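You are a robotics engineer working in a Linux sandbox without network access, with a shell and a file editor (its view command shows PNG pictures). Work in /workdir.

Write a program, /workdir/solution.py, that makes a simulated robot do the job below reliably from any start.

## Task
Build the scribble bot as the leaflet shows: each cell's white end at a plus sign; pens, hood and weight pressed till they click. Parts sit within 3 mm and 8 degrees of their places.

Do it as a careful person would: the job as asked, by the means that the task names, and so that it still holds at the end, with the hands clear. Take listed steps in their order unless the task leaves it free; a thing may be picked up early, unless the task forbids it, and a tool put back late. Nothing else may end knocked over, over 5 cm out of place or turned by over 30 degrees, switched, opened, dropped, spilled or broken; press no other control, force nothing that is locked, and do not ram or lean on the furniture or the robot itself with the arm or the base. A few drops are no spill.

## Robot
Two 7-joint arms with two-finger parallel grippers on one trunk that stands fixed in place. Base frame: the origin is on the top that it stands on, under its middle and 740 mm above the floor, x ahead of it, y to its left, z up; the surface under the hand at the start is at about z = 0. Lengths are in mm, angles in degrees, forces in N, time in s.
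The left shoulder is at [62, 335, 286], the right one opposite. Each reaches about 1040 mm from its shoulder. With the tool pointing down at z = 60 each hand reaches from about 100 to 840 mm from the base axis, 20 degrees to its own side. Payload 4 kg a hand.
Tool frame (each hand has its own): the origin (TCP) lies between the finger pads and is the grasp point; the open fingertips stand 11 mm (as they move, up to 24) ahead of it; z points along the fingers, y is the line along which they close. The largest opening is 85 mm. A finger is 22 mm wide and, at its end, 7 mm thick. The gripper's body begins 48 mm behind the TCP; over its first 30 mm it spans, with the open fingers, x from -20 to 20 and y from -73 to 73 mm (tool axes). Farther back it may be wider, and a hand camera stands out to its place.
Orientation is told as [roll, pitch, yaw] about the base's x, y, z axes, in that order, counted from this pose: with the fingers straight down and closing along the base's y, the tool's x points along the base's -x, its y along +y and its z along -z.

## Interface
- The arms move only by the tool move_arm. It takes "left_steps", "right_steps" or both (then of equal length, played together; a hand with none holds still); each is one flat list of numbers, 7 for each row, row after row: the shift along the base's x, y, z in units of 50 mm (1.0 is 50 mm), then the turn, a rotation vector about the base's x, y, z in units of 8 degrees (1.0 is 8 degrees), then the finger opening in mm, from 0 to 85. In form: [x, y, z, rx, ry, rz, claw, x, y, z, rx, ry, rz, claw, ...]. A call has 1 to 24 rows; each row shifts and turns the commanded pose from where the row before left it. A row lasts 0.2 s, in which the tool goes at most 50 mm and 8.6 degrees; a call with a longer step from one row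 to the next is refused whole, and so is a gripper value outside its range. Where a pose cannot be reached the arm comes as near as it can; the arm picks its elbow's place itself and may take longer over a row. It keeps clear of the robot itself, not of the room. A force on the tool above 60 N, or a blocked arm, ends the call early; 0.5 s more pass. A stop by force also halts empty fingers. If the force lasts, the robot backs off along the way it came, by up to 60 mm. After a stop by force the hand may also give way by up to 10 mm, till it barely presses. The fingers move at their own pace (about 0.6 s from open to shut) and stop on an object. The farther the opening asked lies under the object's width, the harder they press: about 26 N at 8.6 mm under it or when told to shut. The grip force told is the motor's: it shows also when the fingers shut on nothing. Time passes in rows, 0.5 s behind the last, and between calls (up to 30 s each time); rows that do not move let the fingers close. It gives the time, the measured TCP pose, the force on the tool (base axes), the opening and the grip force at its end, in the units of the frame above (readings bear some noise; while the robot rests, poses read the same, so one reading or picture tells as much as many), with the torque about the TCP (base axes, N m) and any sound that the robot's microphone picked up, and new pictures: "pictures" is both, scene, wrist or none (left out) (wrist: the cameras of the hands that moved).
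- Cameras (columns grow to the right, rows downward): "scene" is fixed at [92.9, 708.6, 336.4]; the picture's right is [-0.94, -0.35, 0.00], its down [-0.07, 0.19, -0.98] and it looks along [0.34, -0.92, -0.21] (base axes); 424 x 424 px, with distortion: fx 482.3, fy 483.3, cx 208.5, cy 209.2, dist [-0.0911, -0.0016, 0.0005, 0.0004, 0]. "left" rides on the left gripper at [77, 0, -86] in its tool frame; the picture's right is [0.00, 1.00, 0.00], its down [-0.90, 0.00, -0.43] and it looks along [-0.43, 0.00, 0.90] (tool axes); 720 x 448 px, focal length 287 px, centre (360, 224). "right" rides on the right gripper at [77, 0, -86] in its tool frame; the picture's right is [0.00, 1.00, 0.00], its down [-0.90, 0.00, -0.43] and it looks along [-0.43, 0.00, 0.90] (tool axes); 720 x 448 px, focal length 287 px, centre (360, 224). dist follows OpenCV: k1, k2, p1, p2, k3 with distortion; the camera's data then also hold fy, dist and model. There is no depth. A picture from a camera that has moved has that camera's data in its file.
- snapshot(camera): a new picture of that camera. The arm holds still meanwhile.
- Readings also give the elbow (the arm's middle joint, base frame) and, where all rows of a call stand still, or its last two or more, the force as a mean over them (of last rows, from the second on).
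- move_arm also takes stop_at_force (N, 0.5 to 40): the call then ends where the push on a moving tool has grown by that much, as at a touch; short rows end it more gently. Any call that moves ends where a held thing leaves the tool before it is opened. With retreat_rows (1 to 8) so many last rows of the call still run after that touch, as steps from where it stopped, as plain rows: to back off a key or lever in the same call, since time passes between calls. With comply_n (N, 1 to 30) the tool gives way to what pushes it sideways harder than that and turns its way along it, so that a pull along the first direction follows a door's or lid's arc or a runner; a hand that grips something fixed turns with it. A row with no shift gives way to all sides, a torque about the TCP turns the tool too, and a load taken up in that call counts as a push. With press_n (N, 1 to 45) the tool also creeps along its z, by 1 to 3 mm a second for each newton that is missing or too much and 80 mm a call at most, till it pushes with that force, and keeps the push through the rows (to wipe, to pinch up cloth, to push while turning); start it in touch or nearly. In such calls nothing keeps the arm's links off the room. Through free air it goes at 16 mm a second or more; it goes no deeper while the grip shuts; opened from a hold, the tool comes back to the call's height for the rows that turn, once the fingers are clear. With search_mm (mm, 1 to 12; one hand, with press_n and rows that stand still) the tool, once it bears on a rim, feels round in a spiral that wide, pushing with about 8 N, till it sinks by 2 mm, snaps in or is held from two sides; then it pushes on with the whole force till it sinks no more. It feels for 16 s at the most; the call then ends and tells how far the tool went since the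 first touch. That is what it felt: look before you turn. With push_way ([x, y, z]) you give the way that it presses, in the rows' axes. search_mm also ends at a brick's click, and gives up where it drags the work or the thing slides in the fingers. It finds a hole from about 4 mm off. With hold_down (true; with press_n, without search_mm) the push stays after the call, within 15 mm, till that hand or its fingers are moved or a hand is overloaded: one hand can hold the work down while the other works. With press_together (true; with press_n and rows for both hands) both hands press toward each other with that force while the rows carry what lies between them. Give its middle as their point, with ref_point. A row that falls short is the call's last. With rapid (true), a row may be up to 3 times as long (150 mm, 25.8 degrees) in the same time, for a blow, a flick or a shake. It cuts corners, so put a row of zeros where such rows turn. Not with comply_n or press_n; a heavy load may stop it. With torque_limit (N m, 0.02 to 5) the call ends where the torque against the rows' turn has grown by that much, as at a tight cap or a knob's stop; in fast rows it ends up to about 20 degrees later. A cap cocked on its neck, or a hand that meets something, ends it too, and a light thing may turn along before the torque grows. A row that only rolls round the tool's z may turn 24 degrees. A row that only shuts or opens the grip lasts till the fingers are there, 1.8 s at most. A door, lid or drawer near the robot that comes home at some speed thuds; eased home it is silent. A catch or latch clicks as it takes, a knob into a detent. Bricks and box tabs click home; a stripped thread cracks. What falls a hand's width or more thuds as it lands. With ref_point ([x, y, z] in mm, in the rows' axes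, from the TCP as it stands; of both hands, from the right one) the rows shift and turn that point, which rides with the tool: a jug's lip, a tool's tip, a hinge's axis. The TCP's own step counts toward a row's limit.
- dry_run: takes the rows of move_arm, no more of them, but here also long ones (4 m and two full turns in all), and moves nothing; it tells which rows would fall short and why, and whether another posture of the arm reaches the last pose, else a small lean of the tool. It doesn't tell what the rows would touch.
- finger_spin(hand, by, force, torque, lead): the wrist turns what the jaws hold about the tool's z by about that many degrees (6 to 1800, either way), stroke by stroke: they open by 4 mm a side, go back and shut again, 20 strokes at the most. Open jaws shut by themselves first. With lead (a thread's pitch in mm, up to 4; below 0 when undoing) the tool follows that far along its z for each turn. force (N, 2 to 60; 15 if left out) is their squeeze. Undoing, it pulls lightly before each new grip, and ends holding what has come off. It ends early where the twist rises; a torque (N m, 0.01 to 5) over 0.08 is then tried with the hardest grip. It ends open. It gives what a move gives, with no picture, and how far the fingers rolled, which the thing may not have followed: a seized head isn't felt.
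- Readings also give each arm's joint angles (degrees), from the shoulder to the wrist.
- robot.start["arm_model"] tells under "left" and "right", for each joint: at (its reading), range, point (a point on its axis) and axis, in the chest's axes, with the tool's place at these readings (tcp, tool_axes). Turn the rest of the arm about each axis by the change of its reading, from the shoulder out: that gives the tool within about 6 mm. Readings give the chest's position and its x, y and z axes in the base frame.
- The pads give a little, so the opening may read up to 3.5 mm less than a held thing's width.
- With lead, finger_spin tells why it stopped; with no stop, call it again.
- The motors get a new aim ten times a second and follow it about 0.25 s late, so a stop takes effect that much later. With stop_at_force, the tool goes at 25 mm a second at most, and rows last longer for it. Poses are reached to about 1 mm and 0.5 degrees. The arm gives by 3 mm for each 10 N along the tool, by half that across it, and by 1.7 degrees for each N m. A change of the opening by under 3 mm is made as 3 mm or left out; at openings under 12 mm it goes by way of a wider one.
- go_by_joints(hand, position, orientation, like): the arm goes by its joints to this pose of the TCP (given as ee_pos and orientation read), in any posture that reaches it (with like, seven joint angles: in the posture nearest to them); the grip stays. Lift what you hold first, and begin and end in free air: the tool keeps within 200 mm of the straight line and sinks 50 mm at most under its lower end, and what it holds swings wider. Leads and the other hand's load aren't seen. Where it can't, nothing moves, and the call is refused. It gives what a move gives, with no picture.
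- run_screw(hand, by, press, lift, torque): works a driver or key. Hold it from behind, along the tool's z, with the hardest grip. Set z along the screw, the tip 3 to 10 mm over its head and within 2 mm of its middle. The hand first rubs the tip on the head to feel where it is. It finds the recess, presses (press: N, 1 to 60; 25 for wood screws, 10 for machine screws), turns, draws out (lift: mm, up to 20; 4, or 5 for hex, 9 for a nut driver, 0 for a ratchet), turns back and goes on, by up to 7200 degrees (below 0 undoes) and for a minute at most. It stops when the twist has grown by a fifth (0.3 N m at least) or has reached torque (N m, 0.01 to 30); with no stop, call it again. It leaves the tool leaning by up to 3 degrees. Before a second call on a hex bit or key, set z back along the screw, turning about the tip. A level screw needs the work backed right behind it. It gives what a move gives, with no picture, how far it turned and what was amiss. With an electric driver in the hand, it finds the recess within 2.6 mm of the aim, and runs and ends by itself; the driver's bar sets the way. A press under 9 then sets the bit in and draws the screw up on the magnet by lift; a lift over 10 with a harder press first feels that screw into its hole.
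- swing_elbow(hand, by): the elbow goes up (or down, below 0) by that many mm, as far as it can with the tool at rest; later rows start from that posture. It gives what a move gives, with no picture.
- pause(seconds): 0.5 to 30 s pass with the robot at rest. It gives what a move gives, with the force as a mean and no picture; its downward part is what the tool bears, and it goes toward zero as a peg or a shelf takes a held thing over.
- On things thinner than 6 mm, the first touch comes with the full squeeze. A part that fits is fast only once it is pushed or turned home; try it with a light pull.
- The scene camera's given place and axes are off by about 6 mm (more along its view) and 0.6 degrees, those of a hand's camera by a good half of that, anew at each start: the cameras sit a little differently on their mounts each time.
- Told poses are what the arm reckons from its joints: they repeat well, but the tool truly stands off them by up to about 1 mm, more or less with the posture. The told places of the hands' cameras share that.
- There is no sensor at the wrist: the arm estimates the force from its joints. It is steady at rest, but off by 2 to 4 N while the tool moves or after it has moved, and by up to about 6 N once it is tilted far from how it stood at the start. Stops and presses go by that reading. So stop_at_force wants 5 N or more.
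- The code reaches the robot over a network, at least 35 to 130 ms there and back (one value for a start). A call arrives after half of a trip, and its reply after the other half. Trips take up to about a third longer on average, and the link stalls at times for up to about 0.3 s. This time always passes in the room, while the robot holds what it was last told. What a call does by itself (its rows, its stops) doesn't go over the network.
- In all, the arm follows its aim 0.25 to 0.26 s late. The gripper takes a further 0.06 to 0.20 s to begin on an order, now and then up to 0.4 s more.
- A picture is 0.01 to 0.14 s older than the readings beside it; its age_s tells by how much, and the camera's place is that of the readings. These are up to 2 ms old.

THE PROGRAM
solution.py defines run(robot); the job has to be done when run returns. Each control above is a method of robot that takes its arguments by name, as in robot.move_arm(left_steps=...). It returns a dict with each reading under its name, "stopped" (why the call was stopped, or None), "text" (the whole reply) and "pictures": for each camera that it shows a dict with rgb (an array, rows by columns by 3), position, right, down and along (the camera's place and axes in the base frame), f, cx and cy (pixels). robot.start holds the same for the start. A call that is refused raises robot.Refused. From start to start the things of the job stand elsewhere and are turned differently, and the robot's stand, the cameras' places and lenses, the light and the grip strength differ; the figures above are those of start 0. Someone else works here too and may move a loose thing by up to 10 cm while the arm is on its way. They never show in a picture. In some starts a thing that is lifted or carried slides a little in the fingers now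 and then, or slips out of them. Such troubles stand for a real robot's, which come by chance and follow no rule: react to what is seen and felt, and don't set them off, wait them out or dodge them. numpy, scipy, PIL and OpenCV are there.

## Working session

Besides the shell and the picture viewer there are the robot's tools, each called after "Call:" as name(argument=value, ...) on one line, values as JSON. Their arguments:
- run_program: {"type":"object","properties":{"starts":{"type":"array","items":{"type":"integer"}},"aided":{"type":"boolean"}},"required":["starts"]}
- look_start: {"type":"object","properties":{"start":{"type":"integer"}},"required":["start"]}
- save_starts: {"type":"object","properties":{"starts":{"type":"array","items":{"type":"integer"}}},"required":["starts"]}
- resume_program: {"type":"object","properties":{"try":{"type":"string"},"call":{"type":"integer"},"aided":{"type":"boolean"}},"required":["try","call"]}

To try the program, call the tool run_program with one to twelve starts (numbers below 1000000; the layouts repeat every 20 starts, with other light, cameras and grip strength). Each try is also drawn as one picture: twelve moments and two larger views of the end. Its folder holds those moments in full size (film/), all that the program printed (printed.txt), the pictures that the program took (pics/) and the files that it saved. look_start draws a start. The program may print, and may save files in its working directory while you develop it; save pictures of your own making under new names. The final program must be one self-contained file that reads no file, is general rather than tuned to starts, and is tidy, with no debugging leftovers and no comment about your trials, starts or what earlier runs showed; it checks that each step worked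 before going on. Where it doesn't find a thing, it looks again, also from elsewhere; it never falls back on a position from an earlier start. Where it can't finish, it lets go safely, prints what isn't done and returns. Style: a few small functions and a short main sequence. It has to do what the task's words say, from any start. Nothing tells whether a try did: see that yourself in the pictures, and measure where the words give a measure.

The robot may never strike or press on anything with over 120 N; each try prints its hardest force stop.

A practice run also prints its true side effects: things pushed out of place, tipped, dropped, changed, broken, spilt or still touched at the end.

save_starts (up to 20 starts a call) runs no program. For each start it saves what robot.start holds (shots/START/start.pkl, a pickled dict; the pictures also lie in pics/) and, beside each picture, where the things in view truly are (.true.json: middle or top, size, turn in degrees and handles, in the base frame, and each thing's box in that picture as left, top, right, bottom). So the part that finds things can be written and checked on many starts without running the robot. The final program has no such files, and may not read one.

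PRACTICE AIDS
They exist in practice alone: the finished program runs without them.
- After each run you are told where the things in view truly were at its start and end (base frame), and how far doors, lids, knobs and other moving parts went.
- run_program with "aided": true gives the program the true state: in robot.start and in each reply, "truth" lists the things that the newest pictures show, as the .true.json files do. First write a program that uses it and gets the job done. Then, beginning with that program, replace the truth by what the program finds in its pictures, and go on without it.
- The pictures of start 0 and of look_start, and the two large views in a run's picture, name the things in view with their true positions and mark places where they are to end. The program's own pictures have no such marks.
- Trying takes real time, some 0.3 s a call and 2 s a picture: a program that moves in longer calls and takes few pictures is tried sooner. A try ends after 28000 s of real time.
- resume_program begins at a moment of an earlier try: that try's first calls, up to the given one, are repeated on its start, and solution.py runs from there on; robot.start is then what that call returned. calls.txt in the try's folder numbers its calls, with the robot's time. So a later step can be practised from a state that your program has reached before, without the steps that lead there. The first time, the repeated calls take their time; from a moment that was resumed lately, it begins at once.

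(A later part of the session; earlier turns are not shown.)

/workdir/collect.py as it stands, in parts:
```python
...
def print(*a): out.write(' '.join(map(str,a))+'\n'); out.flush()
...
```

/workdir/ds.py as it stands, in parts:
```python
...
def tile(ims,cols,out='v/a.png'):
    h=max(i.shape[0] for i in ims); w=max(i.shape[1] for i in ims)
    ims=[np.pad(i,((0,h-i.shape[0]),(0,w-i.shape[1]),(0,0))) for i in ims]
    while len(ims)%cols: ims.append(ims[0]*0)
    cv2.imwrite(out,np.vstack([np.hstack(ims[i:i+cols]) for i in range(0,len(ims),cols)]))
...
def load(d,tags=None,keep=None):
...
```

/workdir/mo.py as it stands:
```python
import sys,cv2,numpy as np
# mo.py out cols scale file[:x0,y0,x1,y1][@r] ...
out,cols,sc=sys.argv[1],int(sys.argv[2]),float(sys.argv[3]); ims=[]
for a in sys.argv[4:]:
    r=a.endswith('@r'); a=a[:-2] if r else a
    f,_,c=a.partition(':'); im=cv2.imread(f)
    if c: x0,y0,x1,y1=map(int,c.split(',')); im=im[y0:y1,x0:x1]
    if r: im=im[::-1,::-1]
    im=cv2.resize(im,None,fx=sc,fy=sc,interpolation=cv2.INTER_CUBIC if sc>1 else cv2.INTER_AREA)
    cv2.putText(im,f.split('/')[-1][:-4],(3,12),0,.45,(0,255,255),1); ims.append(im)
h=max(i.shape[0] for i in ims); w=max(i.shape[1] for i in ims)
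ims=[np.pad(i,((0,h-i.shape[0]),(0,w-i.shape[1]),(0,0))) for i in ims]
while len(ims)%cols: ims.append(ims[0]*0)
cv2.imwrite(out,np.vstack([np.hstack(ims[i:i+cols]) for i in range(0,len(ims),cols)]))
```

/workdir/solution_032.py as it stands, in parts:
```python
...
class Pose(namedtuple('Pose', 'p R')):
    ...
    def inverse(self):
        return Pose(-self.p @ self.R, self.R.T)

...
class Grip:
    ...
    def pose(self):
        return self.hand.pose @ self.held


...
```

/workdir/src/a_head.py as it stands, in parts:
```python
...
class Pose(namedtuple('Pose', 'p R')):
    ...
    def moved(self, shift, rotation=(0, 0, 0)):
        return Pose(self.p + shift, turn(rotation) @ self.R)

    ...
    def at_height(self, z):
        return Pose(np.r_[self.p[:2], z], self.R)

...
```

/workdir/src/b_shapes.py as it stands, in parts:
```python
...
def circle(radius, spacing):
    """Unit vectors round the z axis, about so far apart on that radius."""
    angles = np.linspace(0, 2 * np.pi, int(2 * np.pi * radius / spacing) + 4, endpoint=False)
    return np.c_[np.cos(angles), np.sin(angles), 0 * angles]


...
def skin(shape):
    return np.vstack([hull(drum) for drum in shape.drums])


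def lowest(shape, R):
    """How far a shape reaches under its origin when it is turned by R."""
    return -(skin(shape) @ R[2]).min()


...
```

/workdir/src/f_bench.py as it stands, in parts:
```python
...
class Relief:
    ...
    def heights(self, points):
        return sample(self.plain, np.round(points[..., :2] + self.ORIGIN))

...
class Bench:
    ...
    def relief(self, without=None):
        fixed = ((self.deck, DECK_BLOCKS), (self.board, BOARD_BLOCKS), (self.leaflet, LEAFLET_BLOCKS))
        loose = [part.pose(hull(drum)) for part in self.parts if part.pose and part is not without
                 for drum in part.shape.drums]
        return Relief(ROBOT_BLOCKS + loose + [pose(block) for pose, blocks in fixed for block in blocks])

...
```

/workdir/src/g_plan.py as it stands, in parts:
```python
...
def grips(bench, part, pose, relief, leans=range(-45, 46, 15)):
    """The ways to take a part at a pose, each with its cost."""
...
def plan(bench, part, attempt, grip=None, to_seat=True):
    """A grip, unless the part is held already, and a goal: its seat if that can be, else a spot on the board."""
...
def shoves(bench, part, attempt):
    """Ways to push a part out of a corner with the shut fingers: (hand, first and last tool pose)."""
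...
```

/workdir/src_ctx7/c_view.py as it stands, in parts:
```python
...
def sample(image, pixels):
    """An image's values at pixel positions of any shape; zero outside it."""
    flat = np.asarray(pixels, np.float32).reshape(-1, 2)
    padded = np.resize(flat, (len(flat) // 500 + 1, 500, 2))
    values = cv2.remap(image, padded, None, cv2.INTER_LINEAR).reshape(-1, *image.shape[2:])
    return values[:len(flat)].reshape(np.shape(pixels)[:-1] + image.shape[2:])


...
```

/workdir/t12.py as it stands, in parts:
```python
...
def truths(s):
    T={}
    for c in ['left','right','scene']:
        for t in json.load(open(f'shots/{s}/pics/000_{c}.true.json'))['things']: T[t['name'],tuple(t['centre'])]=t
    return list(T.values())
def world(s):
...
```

```bash
cd /workdir && cat src/e_hand.py; cat src/z_debug.py; cat build.sh; cat t12.py
```

```text
# ---------------------------------------------------------------- the hands

UPPER_ARM, FOREARM, WRIST_TO_TCP = 420.8, 314.4, 309.5
TRAVEL_HEIGHT = 260


def between(start, end, step=45, laps=0):
    """The poses of a straight move, one for each row. It may take a lap more or less round the vertical."""
    shift, yaw = end.p - start.p, twist(start.R[:, 1], end.R[:, 1], UP)
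    lean, yaw = turn_between(start.R, turn(-UP * yaw) @ end.R), yaw + 360 * laps
    count = int(max(np.linalg.norm(shift) / step, (abs(yaw) + np.linalg.norm(lean)) / 8)) + 1
    shares = np.linspace(0, 1, count + 1)
    return [start.moved(share * shift, share * lean).moved(0, UP * share * yaw) for share in shares]


def footprint(tool):
    """Where the wrist and the camera stand over the table."""
    return tool([[0, 0, -WRIST_TO_TCP], [77, 0, -86]])[:, :2]


class Hand:
    """One arm: its readings, its commanded pose and its camera's calibration."""

    def __init__(self, robot, side, sounds):
        self.robot, self.side, self.sounds, start = robot, side, sounds, robot.start
        self.sign = 1 if side == 'left' else -1
        self.shoulder = np.add(start['chest position'], start['arm_model'][side]['point'][1])
        self.parking = np.array([430, 400 * self.sign, 380])
        self.barred = []  # poses that proved out of reach
        self.read(start)
        self.aim, self.opening = self.pose, min(self.width, 85)
        self.mount = self.pose.inverse() @ camera_pose(start['pictures'][side])
        self.lens = np.zeros(7)  # corrections to the camera's place, turn and focal length
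        self.board_tone = np.array([-0.18, 0.14, 4.3])  # the board's blue as this camera sees it

    def read(self, reply):
        angles = Rotation.from_euler('xyz', reply[self.side + '_orientation'], degrees=True)
        self.pose = Pose(np.array(reply[self.side + '_ee_pos']), angles.as_matrix() @ turn([0, 180, 0]))
        self.width, self.elbow = reply[self.side + '_grip_width'], np.array(reply[self.side + '_elbow'])

    def call(self, control, **arguments):
        """Uses a control of the robot, and notes its readings and the sounds of catches."""
        reply = getattr(self.robot, control)(**arguments)
        self.sounds += re.findall('snap|click|pop', ' '.join(re.findall('heard:.*', reply['text'])))
        if control not in ('snapshot', 'dry_run'):
            self.read(reply)
        return reply

    def posture(self, pose):
        """The joint angles that reach a pose with the elbow up, or None if they are near a limit."""
        reach = pose([0, 0, -WRIST_TO_TCP]) - self.shoulder
        length = np.linalg.norm(reach)
        if not 250 < length < 715 or reach[0] < -0.2 * abs(reach[1]) or np.hypot(*reach[:2]) < 120:
            return None
        across = unit(np.cross(UP, reach))
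        lift = np.arccos((UPPER_ARM ** 2 + length ** 2 - FOREARM ** 2) / (2 * UPPER_ARM * length))
        upper = turn(-across * np.degrees(lift)) @ unit(reach)
        fore = unit(reach - UPPER_ARM * upper)
        bend = unit(np.cross(fore, pose.axis))
        joints = [-self.sign * heading(reach), twist(UP, upper, across), 0, angle(upper, fore),
                  self.sign * twist(across, bend, fore), angle(fore, pose.axis),
                  self.sign * twist(-bend, pose.R[:, 1], pose.axis)]
        bent = abs(joints[4]) < 100 and joints[5] > 20 or abs(joints[4]) < 12 and joints[5] > 5
        return joints if bent and joints[5] < 113 and abs(joints[6]) < 166 else None

    def follows(self, way, roll=7):
        """Tells whether the joints can go along some poses. A fast roll of the forearm would swing the elbow."""
        postures = [self.posture(pose) for pose in way]
        return all(postures) and (abs(np.diff(postures, axis=0)) < [45, 45, 45, 45, roll, 90, 90]).all()

    def reaches(self, pose):
        """Tells whether the arm gets down to a pose, clear of the other arm in its parking place."""
        mirrored = pose([0, 0, -WRIST_TO_TCP])[:2] * [1, -1]
        return (np.hypot(*(mirrored - self.shoulder[:2])) > 135 and np.hypot(*(mirrored - self.parking[:2])) > 200
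                and all(abs(footprint(pose) - footprint(other)).max() > 30 for other in self.barred)
                and self.follows([pose, pose.at_height(max(pose.p[2], TRAVEL_HEIGHT))], 35))

    def tuck_elbow(self):
        """Raises the elbow again if it has swung out to the side."""
        across = unit(np.cross(UP, self.pose([0, 0, -WRIST_TO_TCP]) - self.shoulder))
        if self.sign * (self.elbow - self.shoulder) @ across > 70:
            self.call('swing_elbow', hand=self.side, by=150)

    def steps(self, way):
        rows = [np.r_[(b.p - a.p) / 50, turn_between(a.R, b.R) / 8, self.opening] for a, b in zip(way, way[1:])]
        return {self.side + '_steps': np.round(rows, 5).ravel().tolist()}

    def move(self, pose=None, opening=None, step=45, laps=0, rows=1, **options):
        """Goes straight to a pose, or stands still for some rows. Tells whether it was unhindered."""
        self.opening = self.opening if opening is None else min(opening, 85)
        way = between(self.aim, pose, step, laps) if pose else [self.aim] * (rows + 1)
        count = 24 if options else 5
        for first in range(0, len(way) - 1, count):
            if len(way) > 3 and not options:
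                self.tuck_elbow()
            reply = self.call('move_arm', **self.steps(way[first:first + count + 1]), **options)
            short = 'out of reach' in reply['text']
            self.barred += way[-1:] if short and way[-1].p[2] < TRAVEL_HEIGHT else []
            done = not (short or reply['stopped'])
            if not done:
                break
        self.aim = pose or self.aim
        error = turn_between(self.aim.R, self.pose.R)
        trust = 1 if not done or np.linalg.norm(self.pose.p - self.aim.p) > 1.5 else 0.3
        self.aim = self.aim.moved(trust * (self.pose.p - self.aim.p), trust * error)
        return done

    def feel(self, pose, force=6):
        """Creeps to a pose and stops at a touch. Tells whether it got there."""
        return self.move(pose, step=5, stop_at_force=force)

    def press(self, force):
        self.move(rows=4, press_n=force, push_way=[0, 0, -1])

    def rise(self, height=TRAVEL_HEIGHT):
        if self.pose.p[2] < height - 20:
            self.move(self.aim.at_height(height))

    def travel(self, pose):
        """Goes up and over to above a pose. Tells whether it can go straight down to it from there."""
        above = pose.at_height(max(pose.p[2], TRAVEL_HEIGHT))
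        if not self.posture(above):
            return False
        self.rise()
        angles = Rotation.from_matrix(above.R @ turn([0, 180, 0])).as_euler('xyz', degrees=True)
        try:
            stopped = self.call('go_by_joints', hand=self.side, position=above.p.tolist(), orientation=angles.tolist(),
                                like=[float(joint) for joint in self.posture(above)])['stopped']
            self.aim = self.pose if stopped else above
            if stopped or 'fall short' not in self.call('dry_run', **self.steps(between(above, pose)))['text']:
                return not stopped
        except self.robot.Refused:
            pass
        self.barred.append(pose)
        return False

    def park(self):
        self.rise(self.parking[2])
        if not self.travel(pointing_down(self.parking, 150 * self.sign)):
            raise Trouble(f'the {self.side} hand did not get out of the way')

    def look(self):
        self.call('pause', seconds=0.5)
        return View(self, self.call('snapshot', camera=self.side)['pictures'][self.side])


def camera_pose(picture):
    axes = np.array([picture['right'], picture['down'], picture['along']]).T
    return Pose(np.array(picture['position']), Rotation.from_matrix(axes).as_matrix())


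def stations(hand, point, direction, height):
    """Tool poses at a height from which the camera sees a point, each with how ill it suits the direction."""
    for yaw, lean, ahead, aside in product(range(0, 360, 20), (0, 20, -20), (5, 15, 25), (0, 25, -25)):
        tool = pointing_down([0, 0, height], yaw, lean)
        eye, ray = tool(hand.mount.p), tool.R @ [-np.tan(np.radians(ahead)), np.tan(np.radians(aside)), 1]
        shift = point - eye - ray * (point - eye)[2] / ray[2]
        yield angle(ray, direction) + 0.2 * (abs(lean) + abs(aside) + abs(ahead - 15)), tool.moved(shift)




# ================= DEBUG (not in final)
import pickle, time, traceback, re
np.set_printoptions(precision=1, suppress=True, linewidth=200)
_D = dict(out=None, log=[], tag='start', depth=0, bench=None, robot=None, truth={}, t=0, ev=[])
def _f(x):
    if isinstance(x, Pose): return f'<{x.p} ax{np.round(x.axis*100).astype(int)} hx{heading(x.R[:,0]):.0f}>'
    if isinstance(x, Part): return x.name
    if isinstance(x, Hand): return x.side
    if isinstance(x, Grip): return f'G({x.hand.side} {x.part.name} w{x.hold.width} held{_f(x.held)})'
    if isinstance(x, Goal): return f'Goal({"seat" if x.is_seat else "board"} {x.cost:.0f} {_f(x.pose)})'
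    if isinstance(x, View): return f'v{getattr(x,"no","?")}'
    if isinstance(x, (Bench, Relief, Shape, dict)): return ''
    if isinstance(x, (list, tuple)): return '[' + ' '.join(map(_f, x[:8])) + ']'
    if isinstance(x, (float, np.floating)): return f'{x:.2f}'
    return str(x)
def _log(*a):
    _D['out'].write(f"{_D['t']:6.1f} " + ' ' * _D['depth'] + ' '.join(map(_f, a)) + '\n'); _D['out'].flush()
def _tr(part, near=None):
    key = {'green pen': 'green felt', 'blue pen': 'blue felt', 'red pen': 'red felt', 'motor': 'shaker'}.get(part.name, part.name)
    T = [t for t in _D['truth'] if key in t['name']]
    if not T or near is None: return ''
    t = min(T, key=lambda t: np.linalg.norm(t['centre'] - near.p))
    c = near.p + (near.axis * 4.4 if key == 'shaker' else 0)
    return f"TRUTH{t['centre']} yaw{t.get('yaw')} tilt{t.get('tilt')} err{c - t['centre']}"
def _wrap(name, after=None, quiet=False):
    f = globals()[name]
    def g(*a, **k):
        old = _D['tag']; _D['tag'] = name; t0 = time.process_time()
        if not quiet: _log(name, *a)
        _D['depth'] += 1
        try: r = f(*a, **k)
        finally: _D['depth'] -= 1; _D['tag'] = old
        _log(name, '->', r, after(r, *a) if after else '', f'({time.process_time()-t0:.1f}s)')
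        if r is False and name not in ('update', 'measure_deck'): _D['ev'].append(f"{name}:{[_f(x.part if isinstance(x,Grip) else x) for x in a if isinstance(x,(Part,Grip))][0]}@{_D['t']:.0f}")
        return r
    globals()[name] = g
for _n in ('find_deck', 'plus_ends', 'survey', 'locate', 'pick', 'insert', 'set_down', 'deliver', 'install', 'line_up', 'carry', 'click_home', 'inspect', 'in_seat', 'shove'): _wrap(_n)
_wrap('calibrate', lambda r, b, h: f'{_f(b.deck)} lens {np.round(h.lens,2).tolist()} tone {np.round(h.board_tone.astype(float),2).tolist()}')
_wrap('find_furniture', lambda r, b, v: f'{_f(b.board)} {_f(b.leaflet)}', True)
_wrap('update', lambda r, b, p, v, least: f'{p.name} {_f(p.pose)} {_tr(p, p.pose)}')
_wrap('recognise', None, True)
_fit = fit
def fit(shape, prior, views, *a, **k):
    r = _fit(shape, prior, views, *a, **k)
    if _D['tag'] == 'pick': _log('lastlook', r, 'd', r.p - prior.p, match(shape, r, views)[0])
    return r
_wrap('plan', None, True)
_mh = measure_held
def measure_held(g, v):
    prior = g.held; _mh(g, v); _D['log'][v.rec].update(part=g.part.name, prior=tuple(prior), held=tuple(g.held), hold=tuple(g.hold))
_wrap('measure_held', lambda r, g, v: f'{_f(g.held)} m{match(g.part.shape, g.pose(), [v])[0]:.2f} {_tr(g.part, g.pose())}', True)
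_wrap('measure_deck', lambda r, b, v: f'{_f(b.deck)} yaw{heading(b.deck.R[:,0]):.1f} m{match(b.assembly(), b.deck, v)[0]:.2f}', True)
def _seat(r, b, p, v):
    seat = b.deck @ p.seat; pose = fit(p.shape, seat, v, (2, 2, 2, 4, 4, 6), (4, 2, 1.5))
    return f'{p.name} d{pose.p - seat.p} rot{turn_between(seat.R, pose.R)} m{match(p.shape, pose, v)[0]:.2f} {_tr(p, pose)}'
_wrap('shown_in_seat', _seat, True)
_look = Hand.look
def _look2(s):
    v = _look(s); v.no = len(_D['log']); file = f"v{v.no:03d}.png"; pic = _D['pic']
    cv2.imwrite(file, pic['rgb'][..., ::-1])
    v.rec = len(_D['log']); _D['log'].append(dict(pic={k: x for k, x in pic.items() if k != 'rgb'}, side=s.side, pose=tuple(s.pose), width=s.width, mount=tuple(s.mount), truth=_D['truth'], tag=_D['tag'], file=file, hand=s, t=_D['t']))
    _log('look', v, s.side, s.pose); return v
Hand.look = _look2
class _Robot:
    def __init__(s, r): s.r = r; s.start = r.start; s.Refused = r.Refused; s.n = 0
    def __getattr__(s, name):
        def call(**k):
            s.n += 1
            try: d = getattr(s.r, name)(**k)
            except s.r.Refused as e: _log('REFUSED', name, str(e)[:200]); _D['ev'].append('refused'); raise
            _D['t'] = d.get('t', _D['t'])
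            if name == 'snapshot': _D['pic'] = d['pictures'][k['camera']]; _D['truth'] = d.get('truth') or []
            side = k.get('hand') or ('left' if 'left_steps' in k else 'right')
            extra = ' | '.join(l for l in d['text'].split('\n') if l and not l.startswith(('left_', 'right_', 'chest', 't:', 'pictures', 'stops so far', 'left joints', 'right joints')))
            extra = re.sub(r'stopped in row \d+ \(\w+ hand\): the force on the tool changed by as much[^|]*', 'TOUCH', extra)
            if name in ('move_arm', 'go_by_joints'):
                opt = {a: b for a, b in k.items() if a in ('press_n', 'search_mm', 'stop_at_force')}
                _log(f'#{s.n}', name[0], side[0], np.array(d[side + '_ee_pos']), 'F', np.array(d[side + '_wrist_force']), 'w', d[side + '_grip_width'], str(opt or ''), extra[:260])
                if side == 'right' and 'bench' in _D and _D['bench']: _D['wall'] = min(_D.get('wall', 999), d['right_elbow'][1] - _D['bench'].board.p[1] + 636)
                if (m := re.search('heard: (?!snap)\\w+|limit|blocked|leant|left the|reach|above 60', extra)): _D['ev'].append(f"{_D['t']:.0f}:{m[0]}")
            elif name == 'swing_elbow': _D['ev'].append(f"sw{side[0]}"); _log('swing', d[side + '_elbow'])
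            elif name == 'dry_run' and 'fall short' in d['text']: _log(f'#{s.n} dry', extra[:200])
            return d
        return call
_run = run
def run(robot):
    _D.update(bench=None, out=open('out.txt', 'w'), log=[], depth=0, t=0, ev=[], truth=[], drops={}); _D.pop('rng', 0); t0 = time.process_time()
    try: _run(_Robot(robot))
    except Exception: print(traceback.format_exc()[-900:])
    for l in _D['log']: h = l.pop('hand'); l['lens'] = h.lens; l['tone'] = h.board_tone
    pickle.dump(_D['log'], open('log.pkl', 'wb'))
    print(f"t={_D['t']:.0f} cpu={time.process_time()-t0:.0f} views={len(_D['log'])} wall={_D.pop('wall', 0):.0f}", ' '.join(e for e in _D['ev'] if not e.startswith(('deliver','carry')))[:400])
DROPS = 0
_move = Hand.move
def _move2(s, pose=None, opening=None, step=45, laps=0, **k):
    if DROPS and _D['tag'] == 'carry' and step == 20:
        part = _D['part']; n = _D.setdefault('drops', {}); rng = _D.setdefault('rng', np.random.default_rng(int(s.robot.start['left_ee_pos'][0] * 10 + s.robot.start['pictures']['left']['rgb'].sum() % 1000)))
        if n.get(id(part), 0) < DROPS:
            n[id(part)] = n.get(id(part), 0) + 1
            way = between(s.aim, pose, step, laps); way = way[:min(20, int(rng.uniform(0, len(way)))) + 4][:24]
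            rows = np.reshape(s.steps(way)[s.side + '_steps'], (-1, 7)); rows[-3:, 6] = min(85, _D['w'] + 8)
            s.call('move_arm', **{s.side + '_steps': rows.ravel().tolist()}); s.aim = s.pose
            _log('DROP', part, s.pose); _D['ev'].append('D' + part.name[0]); _move(s, opening=0); return False
    return _move(s, pose, opening, step, laps, **k)
Hand.move = _move2
_carry = carry
def carry(b, g, t):
    _D['bench'] = b; _D['part'] = g.part; _D['w'] = g.hold.width; n = _D.setdefault('drops', {})
    if TIGHT and g.part.name in TIGHT and not n.get(id(g.part)):
        n[id(g.part)] = 1; rng = np.random.default_rng(int(b.deck.p[0] * 1000) + len(n)); rel = b.relief(g.part); best = None
        body = np.vstack([gripper(g.hold.width + 6), g.held(skin(g.part.shape))]); cand = []
        for k in range(1500):
            q = pointing_down(b.board([rng.uniform(-100, 100), rng.uniform(-100, 290), 0]), rng.uniform(0, 360), rng.choice([0, 40, -40]) if 'pen' in g.part.name else 0)
            q = q.at_height(3 - rel.gaps(q(body))[1]); P = q @ g.held
            if q.p[2] < 170 and g.hand.reaches(q):
                lie = P.at_height(12 + lowest(g.part.shape, P.R))
                if 'pen' in g.part.name: lie = Pose(P.p * [1, 1, 0] + UP * 20, turn(UP * heading(P.axis)) @ turn([0, 90, 0]))
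                if abs(rel.heights(lie(skin(g.part.shape))) - 12).max() < 1 and ('pen' not in g.part.name or P.axis[2] < .9) and not any(grips(b, g.part, lie, rel)): cand.append((q.p[2], k, q))
            if len(cand) > 5: break
        if cand and _carry(b, g, (q := min(cand)[2])) and g.hand.move(q, step=20):
            g.hand.move(opening=g.hold.width + 6); _log('DROP', g.part, g.hand.pose); _D['ev'].append('D' + g.part.name[0]); g.hand.rise(); g.hand.move(opening=0); return False
    return _carry(b, g, t)
TIGHT = ()

BIAS, POP = 0, 0
_lu = line_up
def line_up(b, g, goal, c):
    t = _lu(b, g, goal, c)
    if t and BIAS and g.part.name == 'weight' and goal.is_seat:
        a = (b.deck.p[0] * 1000) % 360; t = t.moved(turn(UP * a) @ [1.9, 0, 0]); _log('BIAS', a)
    return t
_ins = insert
def insert(b, g, goal):
    r = _ins(b, g, goal)
    if r and POP and g.part.name == 'weight':
        if not _D.get('tw', {}).get(id(b)):
            _D['tw'] = {id(b): 1}; _D['keep'] = b; g.hand.move(g.hand.aim.turned_about(g.held([-9, 0, 0]), UP * 13)); _log('TWIST')
    return r
_wrap('press_on')
#!/bin/bash
# build.sh [final]
cd /workdir; if [ "$1" = final ]; then cat src/[a-y]_*.py > solution.py; else cat src/[a-z]_*.py > solution.py; fi
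python3 -c "import ast;ast.parse(open('solution.py').read())" && wc -l solution.py
from ds import *
import json
def truths(s):
    T={}
    for c in ['left','right','scene']:
        for t in json.load(open(f'shots/{s}/pics/000_{c}.true.json'))['things']: T[t['name'],tuple(t['centre'])]=t
    return list(T.values())
def world(s):
    st=pickle.load(open(f'shots/{s}/start.pkl','rb')); b=Bench(types.SimpleNamespace(start=st)); T=truths(s)
    g=lambda k:[t for t in T if k in t['name']]
    B=g('project board')[0]['centre']; b.deck=b.board=level(B[0],B[1]); L=g('leaflet'); b.leaflet=level(B[0]+178,L[0]['centre'][1] if L else B[1])
    cells=g('cell')
    for p in b.parts:
        t=(cells.pop() if cells else None) if p.name=='cell' else (g({'motor':'shaker'}.get(p.name,p.name.replace('pen','felt')))+[None])[0]
        if not t: continue
        c=np.array(t['centre']); yaw=t['yaw']
        if p.name=='cell': R=turn(UP*yaw)@turn([0,90,0])
        elif p.name=='weight': R=turn(UP*yaw)@turn([t['tilt'],0,0])
        else: R=turn(UP*yaw)@turn([0,t['tilt'],0])
        if p.name=='motor': c=c-4.4*R[:,2]
        p.pose=Pose(c,R)
    return b
def simulate(b,p):
    o=[]
    for k in range(5):
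        g,goal=plan(b,p,k)
        if not g: o.append(f'NONE({len(list(grips(b,p,p.pose,b.relief(p))))})'); break
        pass; t=p.pose@g.held.inverse(); u=g.tool(goal.pose)
        o.append(f"{g.hand.side[0]}{g.hold.width:.0f}:{angle(t.axis,-UP):.0f}>{angle(u.axis,-UP):.0f}"+('' if goal.is_seat else f"B{goal.pose.p[2]-12-lowest(p.shape,goal.pose.R):.0f}"))
        b.busy=g.hand
        if goal.is_seat: p.pose=goal.pose; p.seated=True; break
        p.pose=goal.pose.at_height(12+lowest(p.shape,goal.pose.R))
    return ','.join(o)
if __name__=='__main__':
  for s in map(int,sys.argv[1:] or range(20)):
    b=world(s); t0=time.time()
    print(s,' '.join(f'{p.name[0]}[{simulate(b,p)}]' for p in b.parts if p.pose),'%.1fs'%(time.time()-t0))
```

```bash
cd /workdir && sed -n '640,665p' runs/033_start123457/calls.txt | cut -c1-260; cat ds.py; ls shots | tr '\n' ' '
```

```text
640 1143.8 s go_by_joints
641 1143.9 s dry_run
642 1144.6 s move_arm
643 1145.7 s pause
644 1145.7 s snapshot
645 1148.2 s go_by_joints
646 1148.2 s dry_run
647 1149.0 s move_arm
648 1150.0 s pause
649 1150.1 s snapshot
650 1152.0 s go_by_joints
651 1152.0 s dry_run
652 1152.8 s move_arm
653 1153.8 s pause
654 1153.9 s snapshot
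655 1155.2 s move_arm
656 1159.6 s go_by_joints
657 1159.7 s dry_run
658 1166.3 s go_by_joints
659 1166.3 s dry_run
660 1167.7 s move_arm
661 1168.8 s pause
662 1168.8 s snapshot
663 1171.0 s go_by_joints
664 1171.0 s dry_run
665 1171.8 s move_arm
import pickle,glob,sys,os,time,types
for f in sorted(glob.glob('/workdir/src/*.py')):
    if os.path.basename(f)[0] in os.environ.get('PARTS','abcdefgh'): exec(compile(open(f).read(),f,'exec'))
np.set_printoptions(precision=2,suppress=True,linewidth=170)
def tile(ims,cols,out='v/a.png'):
    h=max(i.shape[0] for i in ims); w=max(i.shape[1] for i in ims)
    ims=[np.pad(i,((0,h-i.shape[0]),(0,w-i.shape[1]),(0,0))) for i in ims]
    while len(ims)%cols: ims.append(ims[0]*0)
    cv2.imwrite(out,np.vstack([np.hstack(ims[i:i+cols]) for i in range(0,len(ims),cols)]))
RUNS=sorted(glob.glob('runs/009*')+glob.glob('runs/010*'))
def rundir(n): return n if isinstance(n,str) else sorted(glob.glob(f'runs/*_start{n}'))[-1]
def load(d,tags=None,keep=None):
    d=rundir(d); L=pickle.load(open(d+'/log.pkl','rb')); H={}; V=[]
    cal=pickle.load(open(d+'/cal.pkl','rb')) if os.path.exists(d+'/cal.pkl') else {}
    for l in L:
        h=H.setdefault(l['side'],types.SimpleNamespace(side=l['side'],mount=Pose(*l['mount']),lens=cal.get(l['side'],np.zeros(7)),board_tone=l.get('tone',np.array([-.18,.14,4.3]))))
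        if 'lens' in l and not cal: h.lens=l['lens']; h.board_tone=l['tone']
        if tags and l['tag'] not in tags: continue
        if keep and not keep(l): continue
        h.pose=Pose(*l['pose']); h.width=l['width']
        v=View(h,dict(l['pic'],rgb=cv2.imread(d+'/'+l['file'])[...,::-1])); v.tag=l['tag']; v.truth=l.get('truth'); v.name=d[-2:]+l['file'][:3]; v.l=l; V.append(v)
    T={}
    for l in L:
        for t in l.get('truth') or []:
            if 'centre' in t: T.setdefault((t['name'],tuple(np.round(np.array(t['centre'])/5))),t)
    return V,H,list(T.values())
def crop(v,X,r,size=240,pts=None,label=None):
    u=v.project(np.array(X,float)); c=cv2.getRectSubPix(v.rgb,(2*r,2*r),tuple(map(float,u)))[...,::-1]
    c=(255*np.clip(c/np.percentile(c,99.5),0,1)**.8).astype('u1'); s=size/2/r; im=cv2.resize(c,(size,size),interpolation=cv2.INTER_CUBIC)
    if pts is not None:
        for p in (v.project(pts)-u)*s+size/2-.5: cv2.circle(im,(int(round(p[0])),int(round(p[1]))),0,(255,0,255),2)
    cv2.putText(im,label or v.name,(2,11),0,.4,(0,255,255),1); return im
def fake(d,V=None,H=None,T=None):
    b=Bench.__new__(Bench); b.parts=kit((1,-1)); b.busy=None
    c=np.array([t for t in T if 'deck' in t['name']][0]['centre'])*[1,1,0]+[0,7,0]; b.deck=b.board=Pose(c,np.eye(3))
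    L=[t for t in T if 'leaflet' in t['name']]; b.leaflet=level(c[0]+175,L[0]['centre'][1] if L else c[1]); return b
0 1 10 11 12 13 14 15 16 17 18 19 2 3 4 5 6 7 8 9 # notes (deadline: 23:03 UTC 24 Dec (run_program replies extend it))
```

```bash
cd /workdir && R=runs/033_start123457; cat $R/pics/649_right.json; echo; grep snapshot $R/calls.txt | awk '{print NR": "$0}' | sed -n '74,92p'; ls $R/pics | grep png | grep -v ^000 | awk '{print NR": "$0}' | sed -n '74,92p'
```

```text
{"position": [525.2, -294.0, 163.9], "right": [0.0433, -0.999, 0.0012], "down": [-0.9026, -0.0387, 0.4289], "along": [-0.4284, -0.0196, -0.9034], "f": 286.7, "cx": 360.0, "cy": 224.0, "age_s": 0.039}
74: 550 981.1 s snapshot
75: 560 1003.1 s snapshot
76: 566 1015.7 s snapshot
77: 581 1045.4 s snapshot
78: 587 1057.4 s snapshot
79: 593 1063.5 s snapshot
80: 600 1085.9 s snapshot
81: 611 1101.4 s snapshot
82: 617 1109.4 s snapshot
83: 623 1116.7 s snapshot
84: 629 1133.0 s snapshot
85: 634 1137.1 s snapshot
86: 639 1141.7 s snapshot
87: 644 1145.7 s snapshot
88: 649 1150.1 s snapshot
89: 654 1153.9 s snapshot
90: 662 1168.8 s snapshot
91: 667 1172.9 s snapshot
92: 675 1200.9 s snapshot
74: 597_left.png
75: 608_left.png
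76: 614_left.png
77: 629_right.png
78: 636_right.png
79: 642_right.png
80: 649_right.png
81: 660_right.png
82: 666_right.png
83: 673_right.png
84: 679_right.png
85: 684_right.png
86: 689_right.png
87: 694_right.png
88: 699_right.png
89: 704_right.png
90: 712_left.png
91: 718_left.png
92: 726_right.png
```

```bash
cd /workdir && R=runs/033_start123457; sed -n '575,632p' $R/calls.txt | cut -c1-200
```

```text
575 1033.2 s go_by_joints
576 1033.2 s dry_run
577 1042.9 s go_by_joints
578 1042.9 s dry_run
579 1044.3 s move_arm
580 1045.4 s pause
581 1045.4 s snapshot
582 1046.9 s move_arm
583 1054.9 s go_by_joints
584 1054.9 s dry_run
585 1056.3 s move_arm
586 1057.4 s pause
587 1057.4 s snapshot
588 1058.9 s move_arm
589 1060.9 s go_by_joints
590 1061.0 s dry_run
591 1062.4 s move_arm
592 1063.4 s pause
593 1063.5 s snapshot
594 1080.2 s move_arm
595 1081.6 s move_arm
596 1083.1 s go_by_joints
597 1083.2 s dry_run
598 1084.7 s move_arm
599 1085.8 s pause
600 1085.9 s snapshot
601 1086.7 s move_arm
602 1088.8 s move_arm
603 1090.2 s move_arm
604 1091.3 s move_arm
605 1092.9 s move_arm
606 1093.7 s move_arm
607 1098.9 s go_by_joints
608 1099.0 s dry_run
609 1100.3 s move_arm
610 1101.4 s pause
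611 1101.4 s snapshot
612 1102.9 s move_arm
613 1106.9 s go_by_joints
614 1107.0 s dry_run
615 1108.3 s move_arm
616 1109.4 s pause
617 1109.4 s snapshot
618 1110.9 s move_arm
619 1114.2 s go_by_joints
620 1114.2 s dry_run
621 1115.6 s move_arm
622 1116.6 s pause
623 1116.7 s snapshot
624 1128.0 s move_arm
625 1131.1 s go_by_joints
626 1131.1 s dry_run
627 1131.9 s move_arm
628 1132.9 s pause
629 1133.0 s snapshot
630 1135.1 s go_by_joints
631 1135.2 s dry_run
632 1136.0 s move_arm
```

```bash
cd /workdir && nproc && cat > t41.py <<'E'
from t12 import *
for s in range(20):
    b=world(s)
    T=truths(s)
    sh=[(t['name'][:5],np.round(b.board.inverse()(t['centre'])[:2]).tolist(),t.get('size')) for t in T if 'shirt' in t['name']]
    off=[(p.name,np.round(b.board.inverse()(p.pose.p)).tolist()) for p in b.parts if p.pose and (abs(b.board.inverse()(p.pose.p)[:2])>[140,310]).any()]
    print(s,b.board.p[:2],'leaf',round(b.leaflet.p[1]-b.board.p[1]),off,sh, [p.name for p in b.parts if not p.pose])
E
python t41.py
```

```text
2
0 [330. -50.] leaf -21 [] [('blue ', [290.0, -412.0], None)] []
1 [330.   0.] leaf -7 [] [('green', [289.0, 410.0], None)] []
2 [330.   0.] leaf -4 [] [('green', [289.0, 410.0], None)] []
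3 [330. 100.] leaf 34 [] [('green', [289.0, 410.0], None)] []
4 [330.   0.] leaf 0 [] [] []
5 [280.  50.] leaf 13 [] [('green', [289.0, 410.0], None)] []
6 [280.  50.] leaf 83 [] [('green', [289.0, 410.0], None)] []
7 [330.  50.] leaf -20 [('hood', [-185.0, -195.0, 20.0])] [('green', [289.0, 410.0], None)] []
8 [330.   0.] leaf 12 [] [('green', [289.0, 410.0], None)] []
9 [330.   0.] leaf -5 [('hood', [-186.0, -203.0, 20.0])] [('blue ', [290.0, -412.0], None), ('green', [289.0, 410.0], None)] []
10 [330.   0.] leaf 45 [('weight', [-166.0, -160.0, 7.0])] [('green', [289.0, 410.0], None)] []
11 [330.   0.] leaf 61 [('motor', [182.0, -180.0, 14.0])] [('green', [289.0, 410.0], None), ('blue ', [290.0, -412.0], None)] []
12 [330.   0.] leaf -13 [] [('green', [289.0, 410.0], None)] []
13 [330.   0.] leaf -5 [('cell', [85.0, 317.0, 19.0])] [('green', [289.0, 410.0], None)] []
14 [280. -50.] leaf -6 [] [('blue ', [290.0, -412.0], None)] []
15 [ 330. -100.] leaf 51 [('cell', [-238.0, 141.0, 7.0])] [('blue ', [290.0, -412.0], None)] []
16 [280.  50.] leaf 33 [('hood', [84.0, -336.0, 23.0])] [('green', [289.0, 410.0], None)] []
17 [280. -50.] leaf 0 [('weight', [166.0, -248.0, 7.0])] [('green', [289.0, 410.0], None)] []
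18 [330.   0.] leaf -71 [('cell', [-143.0, 108.0, 19.0]), ('hood', [51.0, -313.0, 29.0])] [('green', [289.0, 410.0], None)] []
19 [330.   0.] leaf 16 [] [('blue ', [290.0, -412.0], None), ('green', [289.0, 410.0], None)] []
```

```bash
cd /workdir && cat > t42.py <<'E'
from t12 import *
def prep(s,name):
    b=world(s)
    cands=[p for p in b.parts if p.name==name]
    p=max(cands,key=lambda p:(abs(b.board.inverse()(p.pose.p)[:2])-[140,310]).max())
    if name=='cell' and b.parts[0] is not p: pass
    for q in b.parts:
        if q is p: break
        q.pose=b.deck@q.seat; q.seated=True
    return b,p
s,name=int(sys.argv[1]),sys.argv[2]; step=int(sys.argv[3]) if len(sys.argv)>3 else 20
b,p=prep(s,name); p0=p.pose; rel=b.relief(p)
print('layout',s,name,b.board.inverse()(p0.p),'rows: dx, columns: dy from -100')
for dx in range(100,-101,-step):
    row=''
    for dy in range(-100,101,step):
        if np.hypot(dx,dy)>101: row+='  '; continue
        pose=p0.moved([dx,dy,0]); pose=pose.at_height(lowest(p.shape,pose.R)); h=rel.heights(pose(skin(p.shape)))
        if h.max()>0:
            row+={12:' b',78:' s'}.get(int(h.max()),' #'); continue
        p.pose=pose
        if any(grips(b,p,pose,rel)):
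            g,goal=plan(b,p,0); row+=' .' if g and goal else ' g'
        else: row+=' P' if any(True for _ in islice(shoves(b,p,0),1)) else ' X'
    print(f'{b.board.inverse()(p0.p)[0]+dx:5.0f}',row,flush=True)
E
(timeout 560 python t42.py 17 weight > /tmp/a17.txt; ) & (timeout 560 python t42.py 11 motor > /tmp/a11.txt) ; wait; cat /tmp/a17.txt /tmp/a11.txt
```

```text
layout 17 weight [ 166. -248.    7.] rows: dx, columns: dy from -100
  266            X          
  246      s . . X X # #    
  226    s s . . X X # # #  
  206    s . . . . . # # #  
  186    P . . . . . # # #  
  166  . . . . . . . . . . .
  146    b b b b b b b b b  
  126    b b b b b b b b b  
  106    b b b b b b b b b  
   86      b b b b b b b    
   66            b          
layout 11 motor [ 181.84 -180.32   14.  ] rows: dx, columns: dy from -100
  282            #          
  262      . . . # # # #    
  242    . . . . # # # # #  
  222    . . . . # # # # #  
  202    . . . . # # # # #  
  182  . . . . . . # # # # #
  162    b b b b b b b b b  
  142    # # b b b b b b b  
  122    # # # b b b b b b  
  102      # b b b b b b    
   82            #          
```

```bash
cd /workdir && cat > t43.py <<'E'
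from t12 import *
def carve(run,sign,B):
    c=np.array([B[0]+290,B[1]+410*sign,0])
    xs=np.arange(-130,131,4.); zs=np.arange(2,100,4.)
    P=np.stack(np.meshgrid(xs,xs,zs,indexing='ij'),-1).reshape(-1,3)+c
    out=np.zeros(len(P)); seen=np.zeros(len(P))
    for f in sorted(glob.glob(run+'/pics/*.png')):
        if 'scene' in f: continue
        j=json.load(open(f[:-3]+'json')); im=cv2.GaussianBlur(cv2.imread(f).astype('f4'),(0,0),1)
        R=np.array([j['right'],j['down'],j['along']]); q=(P-j['position'])@R.T
        u=q[:,:2]/np.maximum(q[:,2:],1)*j['f']+[j['cx'],j['cy']]
        ok=(q[:,2]>30)&(u[:,0]>2)&(u[:,0]<717)&(u[:,1]>2)&(u[:,1]<445)
        b,g,r=np.log(im+4).transpose(2,0,1)
        wood=((r-g>0.1)&(r-g<0.4)&(b-g<-0.25)&(b-g>-0.7)&(g>3.7)).astype('f4')
        wood=cv2.erode(wood,np.ones((3,3)))
        out+=ok*sample(wood,u); seen+=ok
    keep=(out<1.5)&(seen>5)
    H=(keep.reshape(len(xs),len(xs),-1)*zs).max(2)
    return H
ims=[]
for run,sign,B in [('runs/033_start123457',-1,(280,-50)),('runs/033_start123457',1,(280,-50)),('runs/033_start400',-1,(330,-50)),('runs/033_start77011',-1,(330,0)),('runs/033_start406',1,(280,50)),('runs/033_start5016',-1,(280,50))]:
    H=carve(run,sign,B); im=cv2.applyColorMap(np.uint8(H*2.55),cv2.COLORMAP_JET)[::-1,::-1]; im=cv2.resize(im,None,fx=6,fy=6,interpolation=cv2.INTER_NEAREST)
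    cv2.circle(im,(198,198),162,(255,255,255),1); ims.append(im)
tile(ims,3,'/tmp/m2.png')
E
python t43.py; R=runs; python mo.py /tmp/m3.png 4 0.45 $R/033_start123457/pics/089_right.png $R/033_start400/pics/000_right.png $R/033_start77011/pics/000_right.png $R/033_start900015/pics/000_right.png $R/032_start309/pics/000_right.png $R/032_start314/pics/000_right.png $R/032_start319/pics/000_right.png $R/032_start317/pics/000_right.png $R/032_start308/pics/000_left.png $R/032_start310/pics/000_left.png $R/032_start312/pics/000_left.png $R/032_start313/pics/000_left.png
```

```text
(no output)
```

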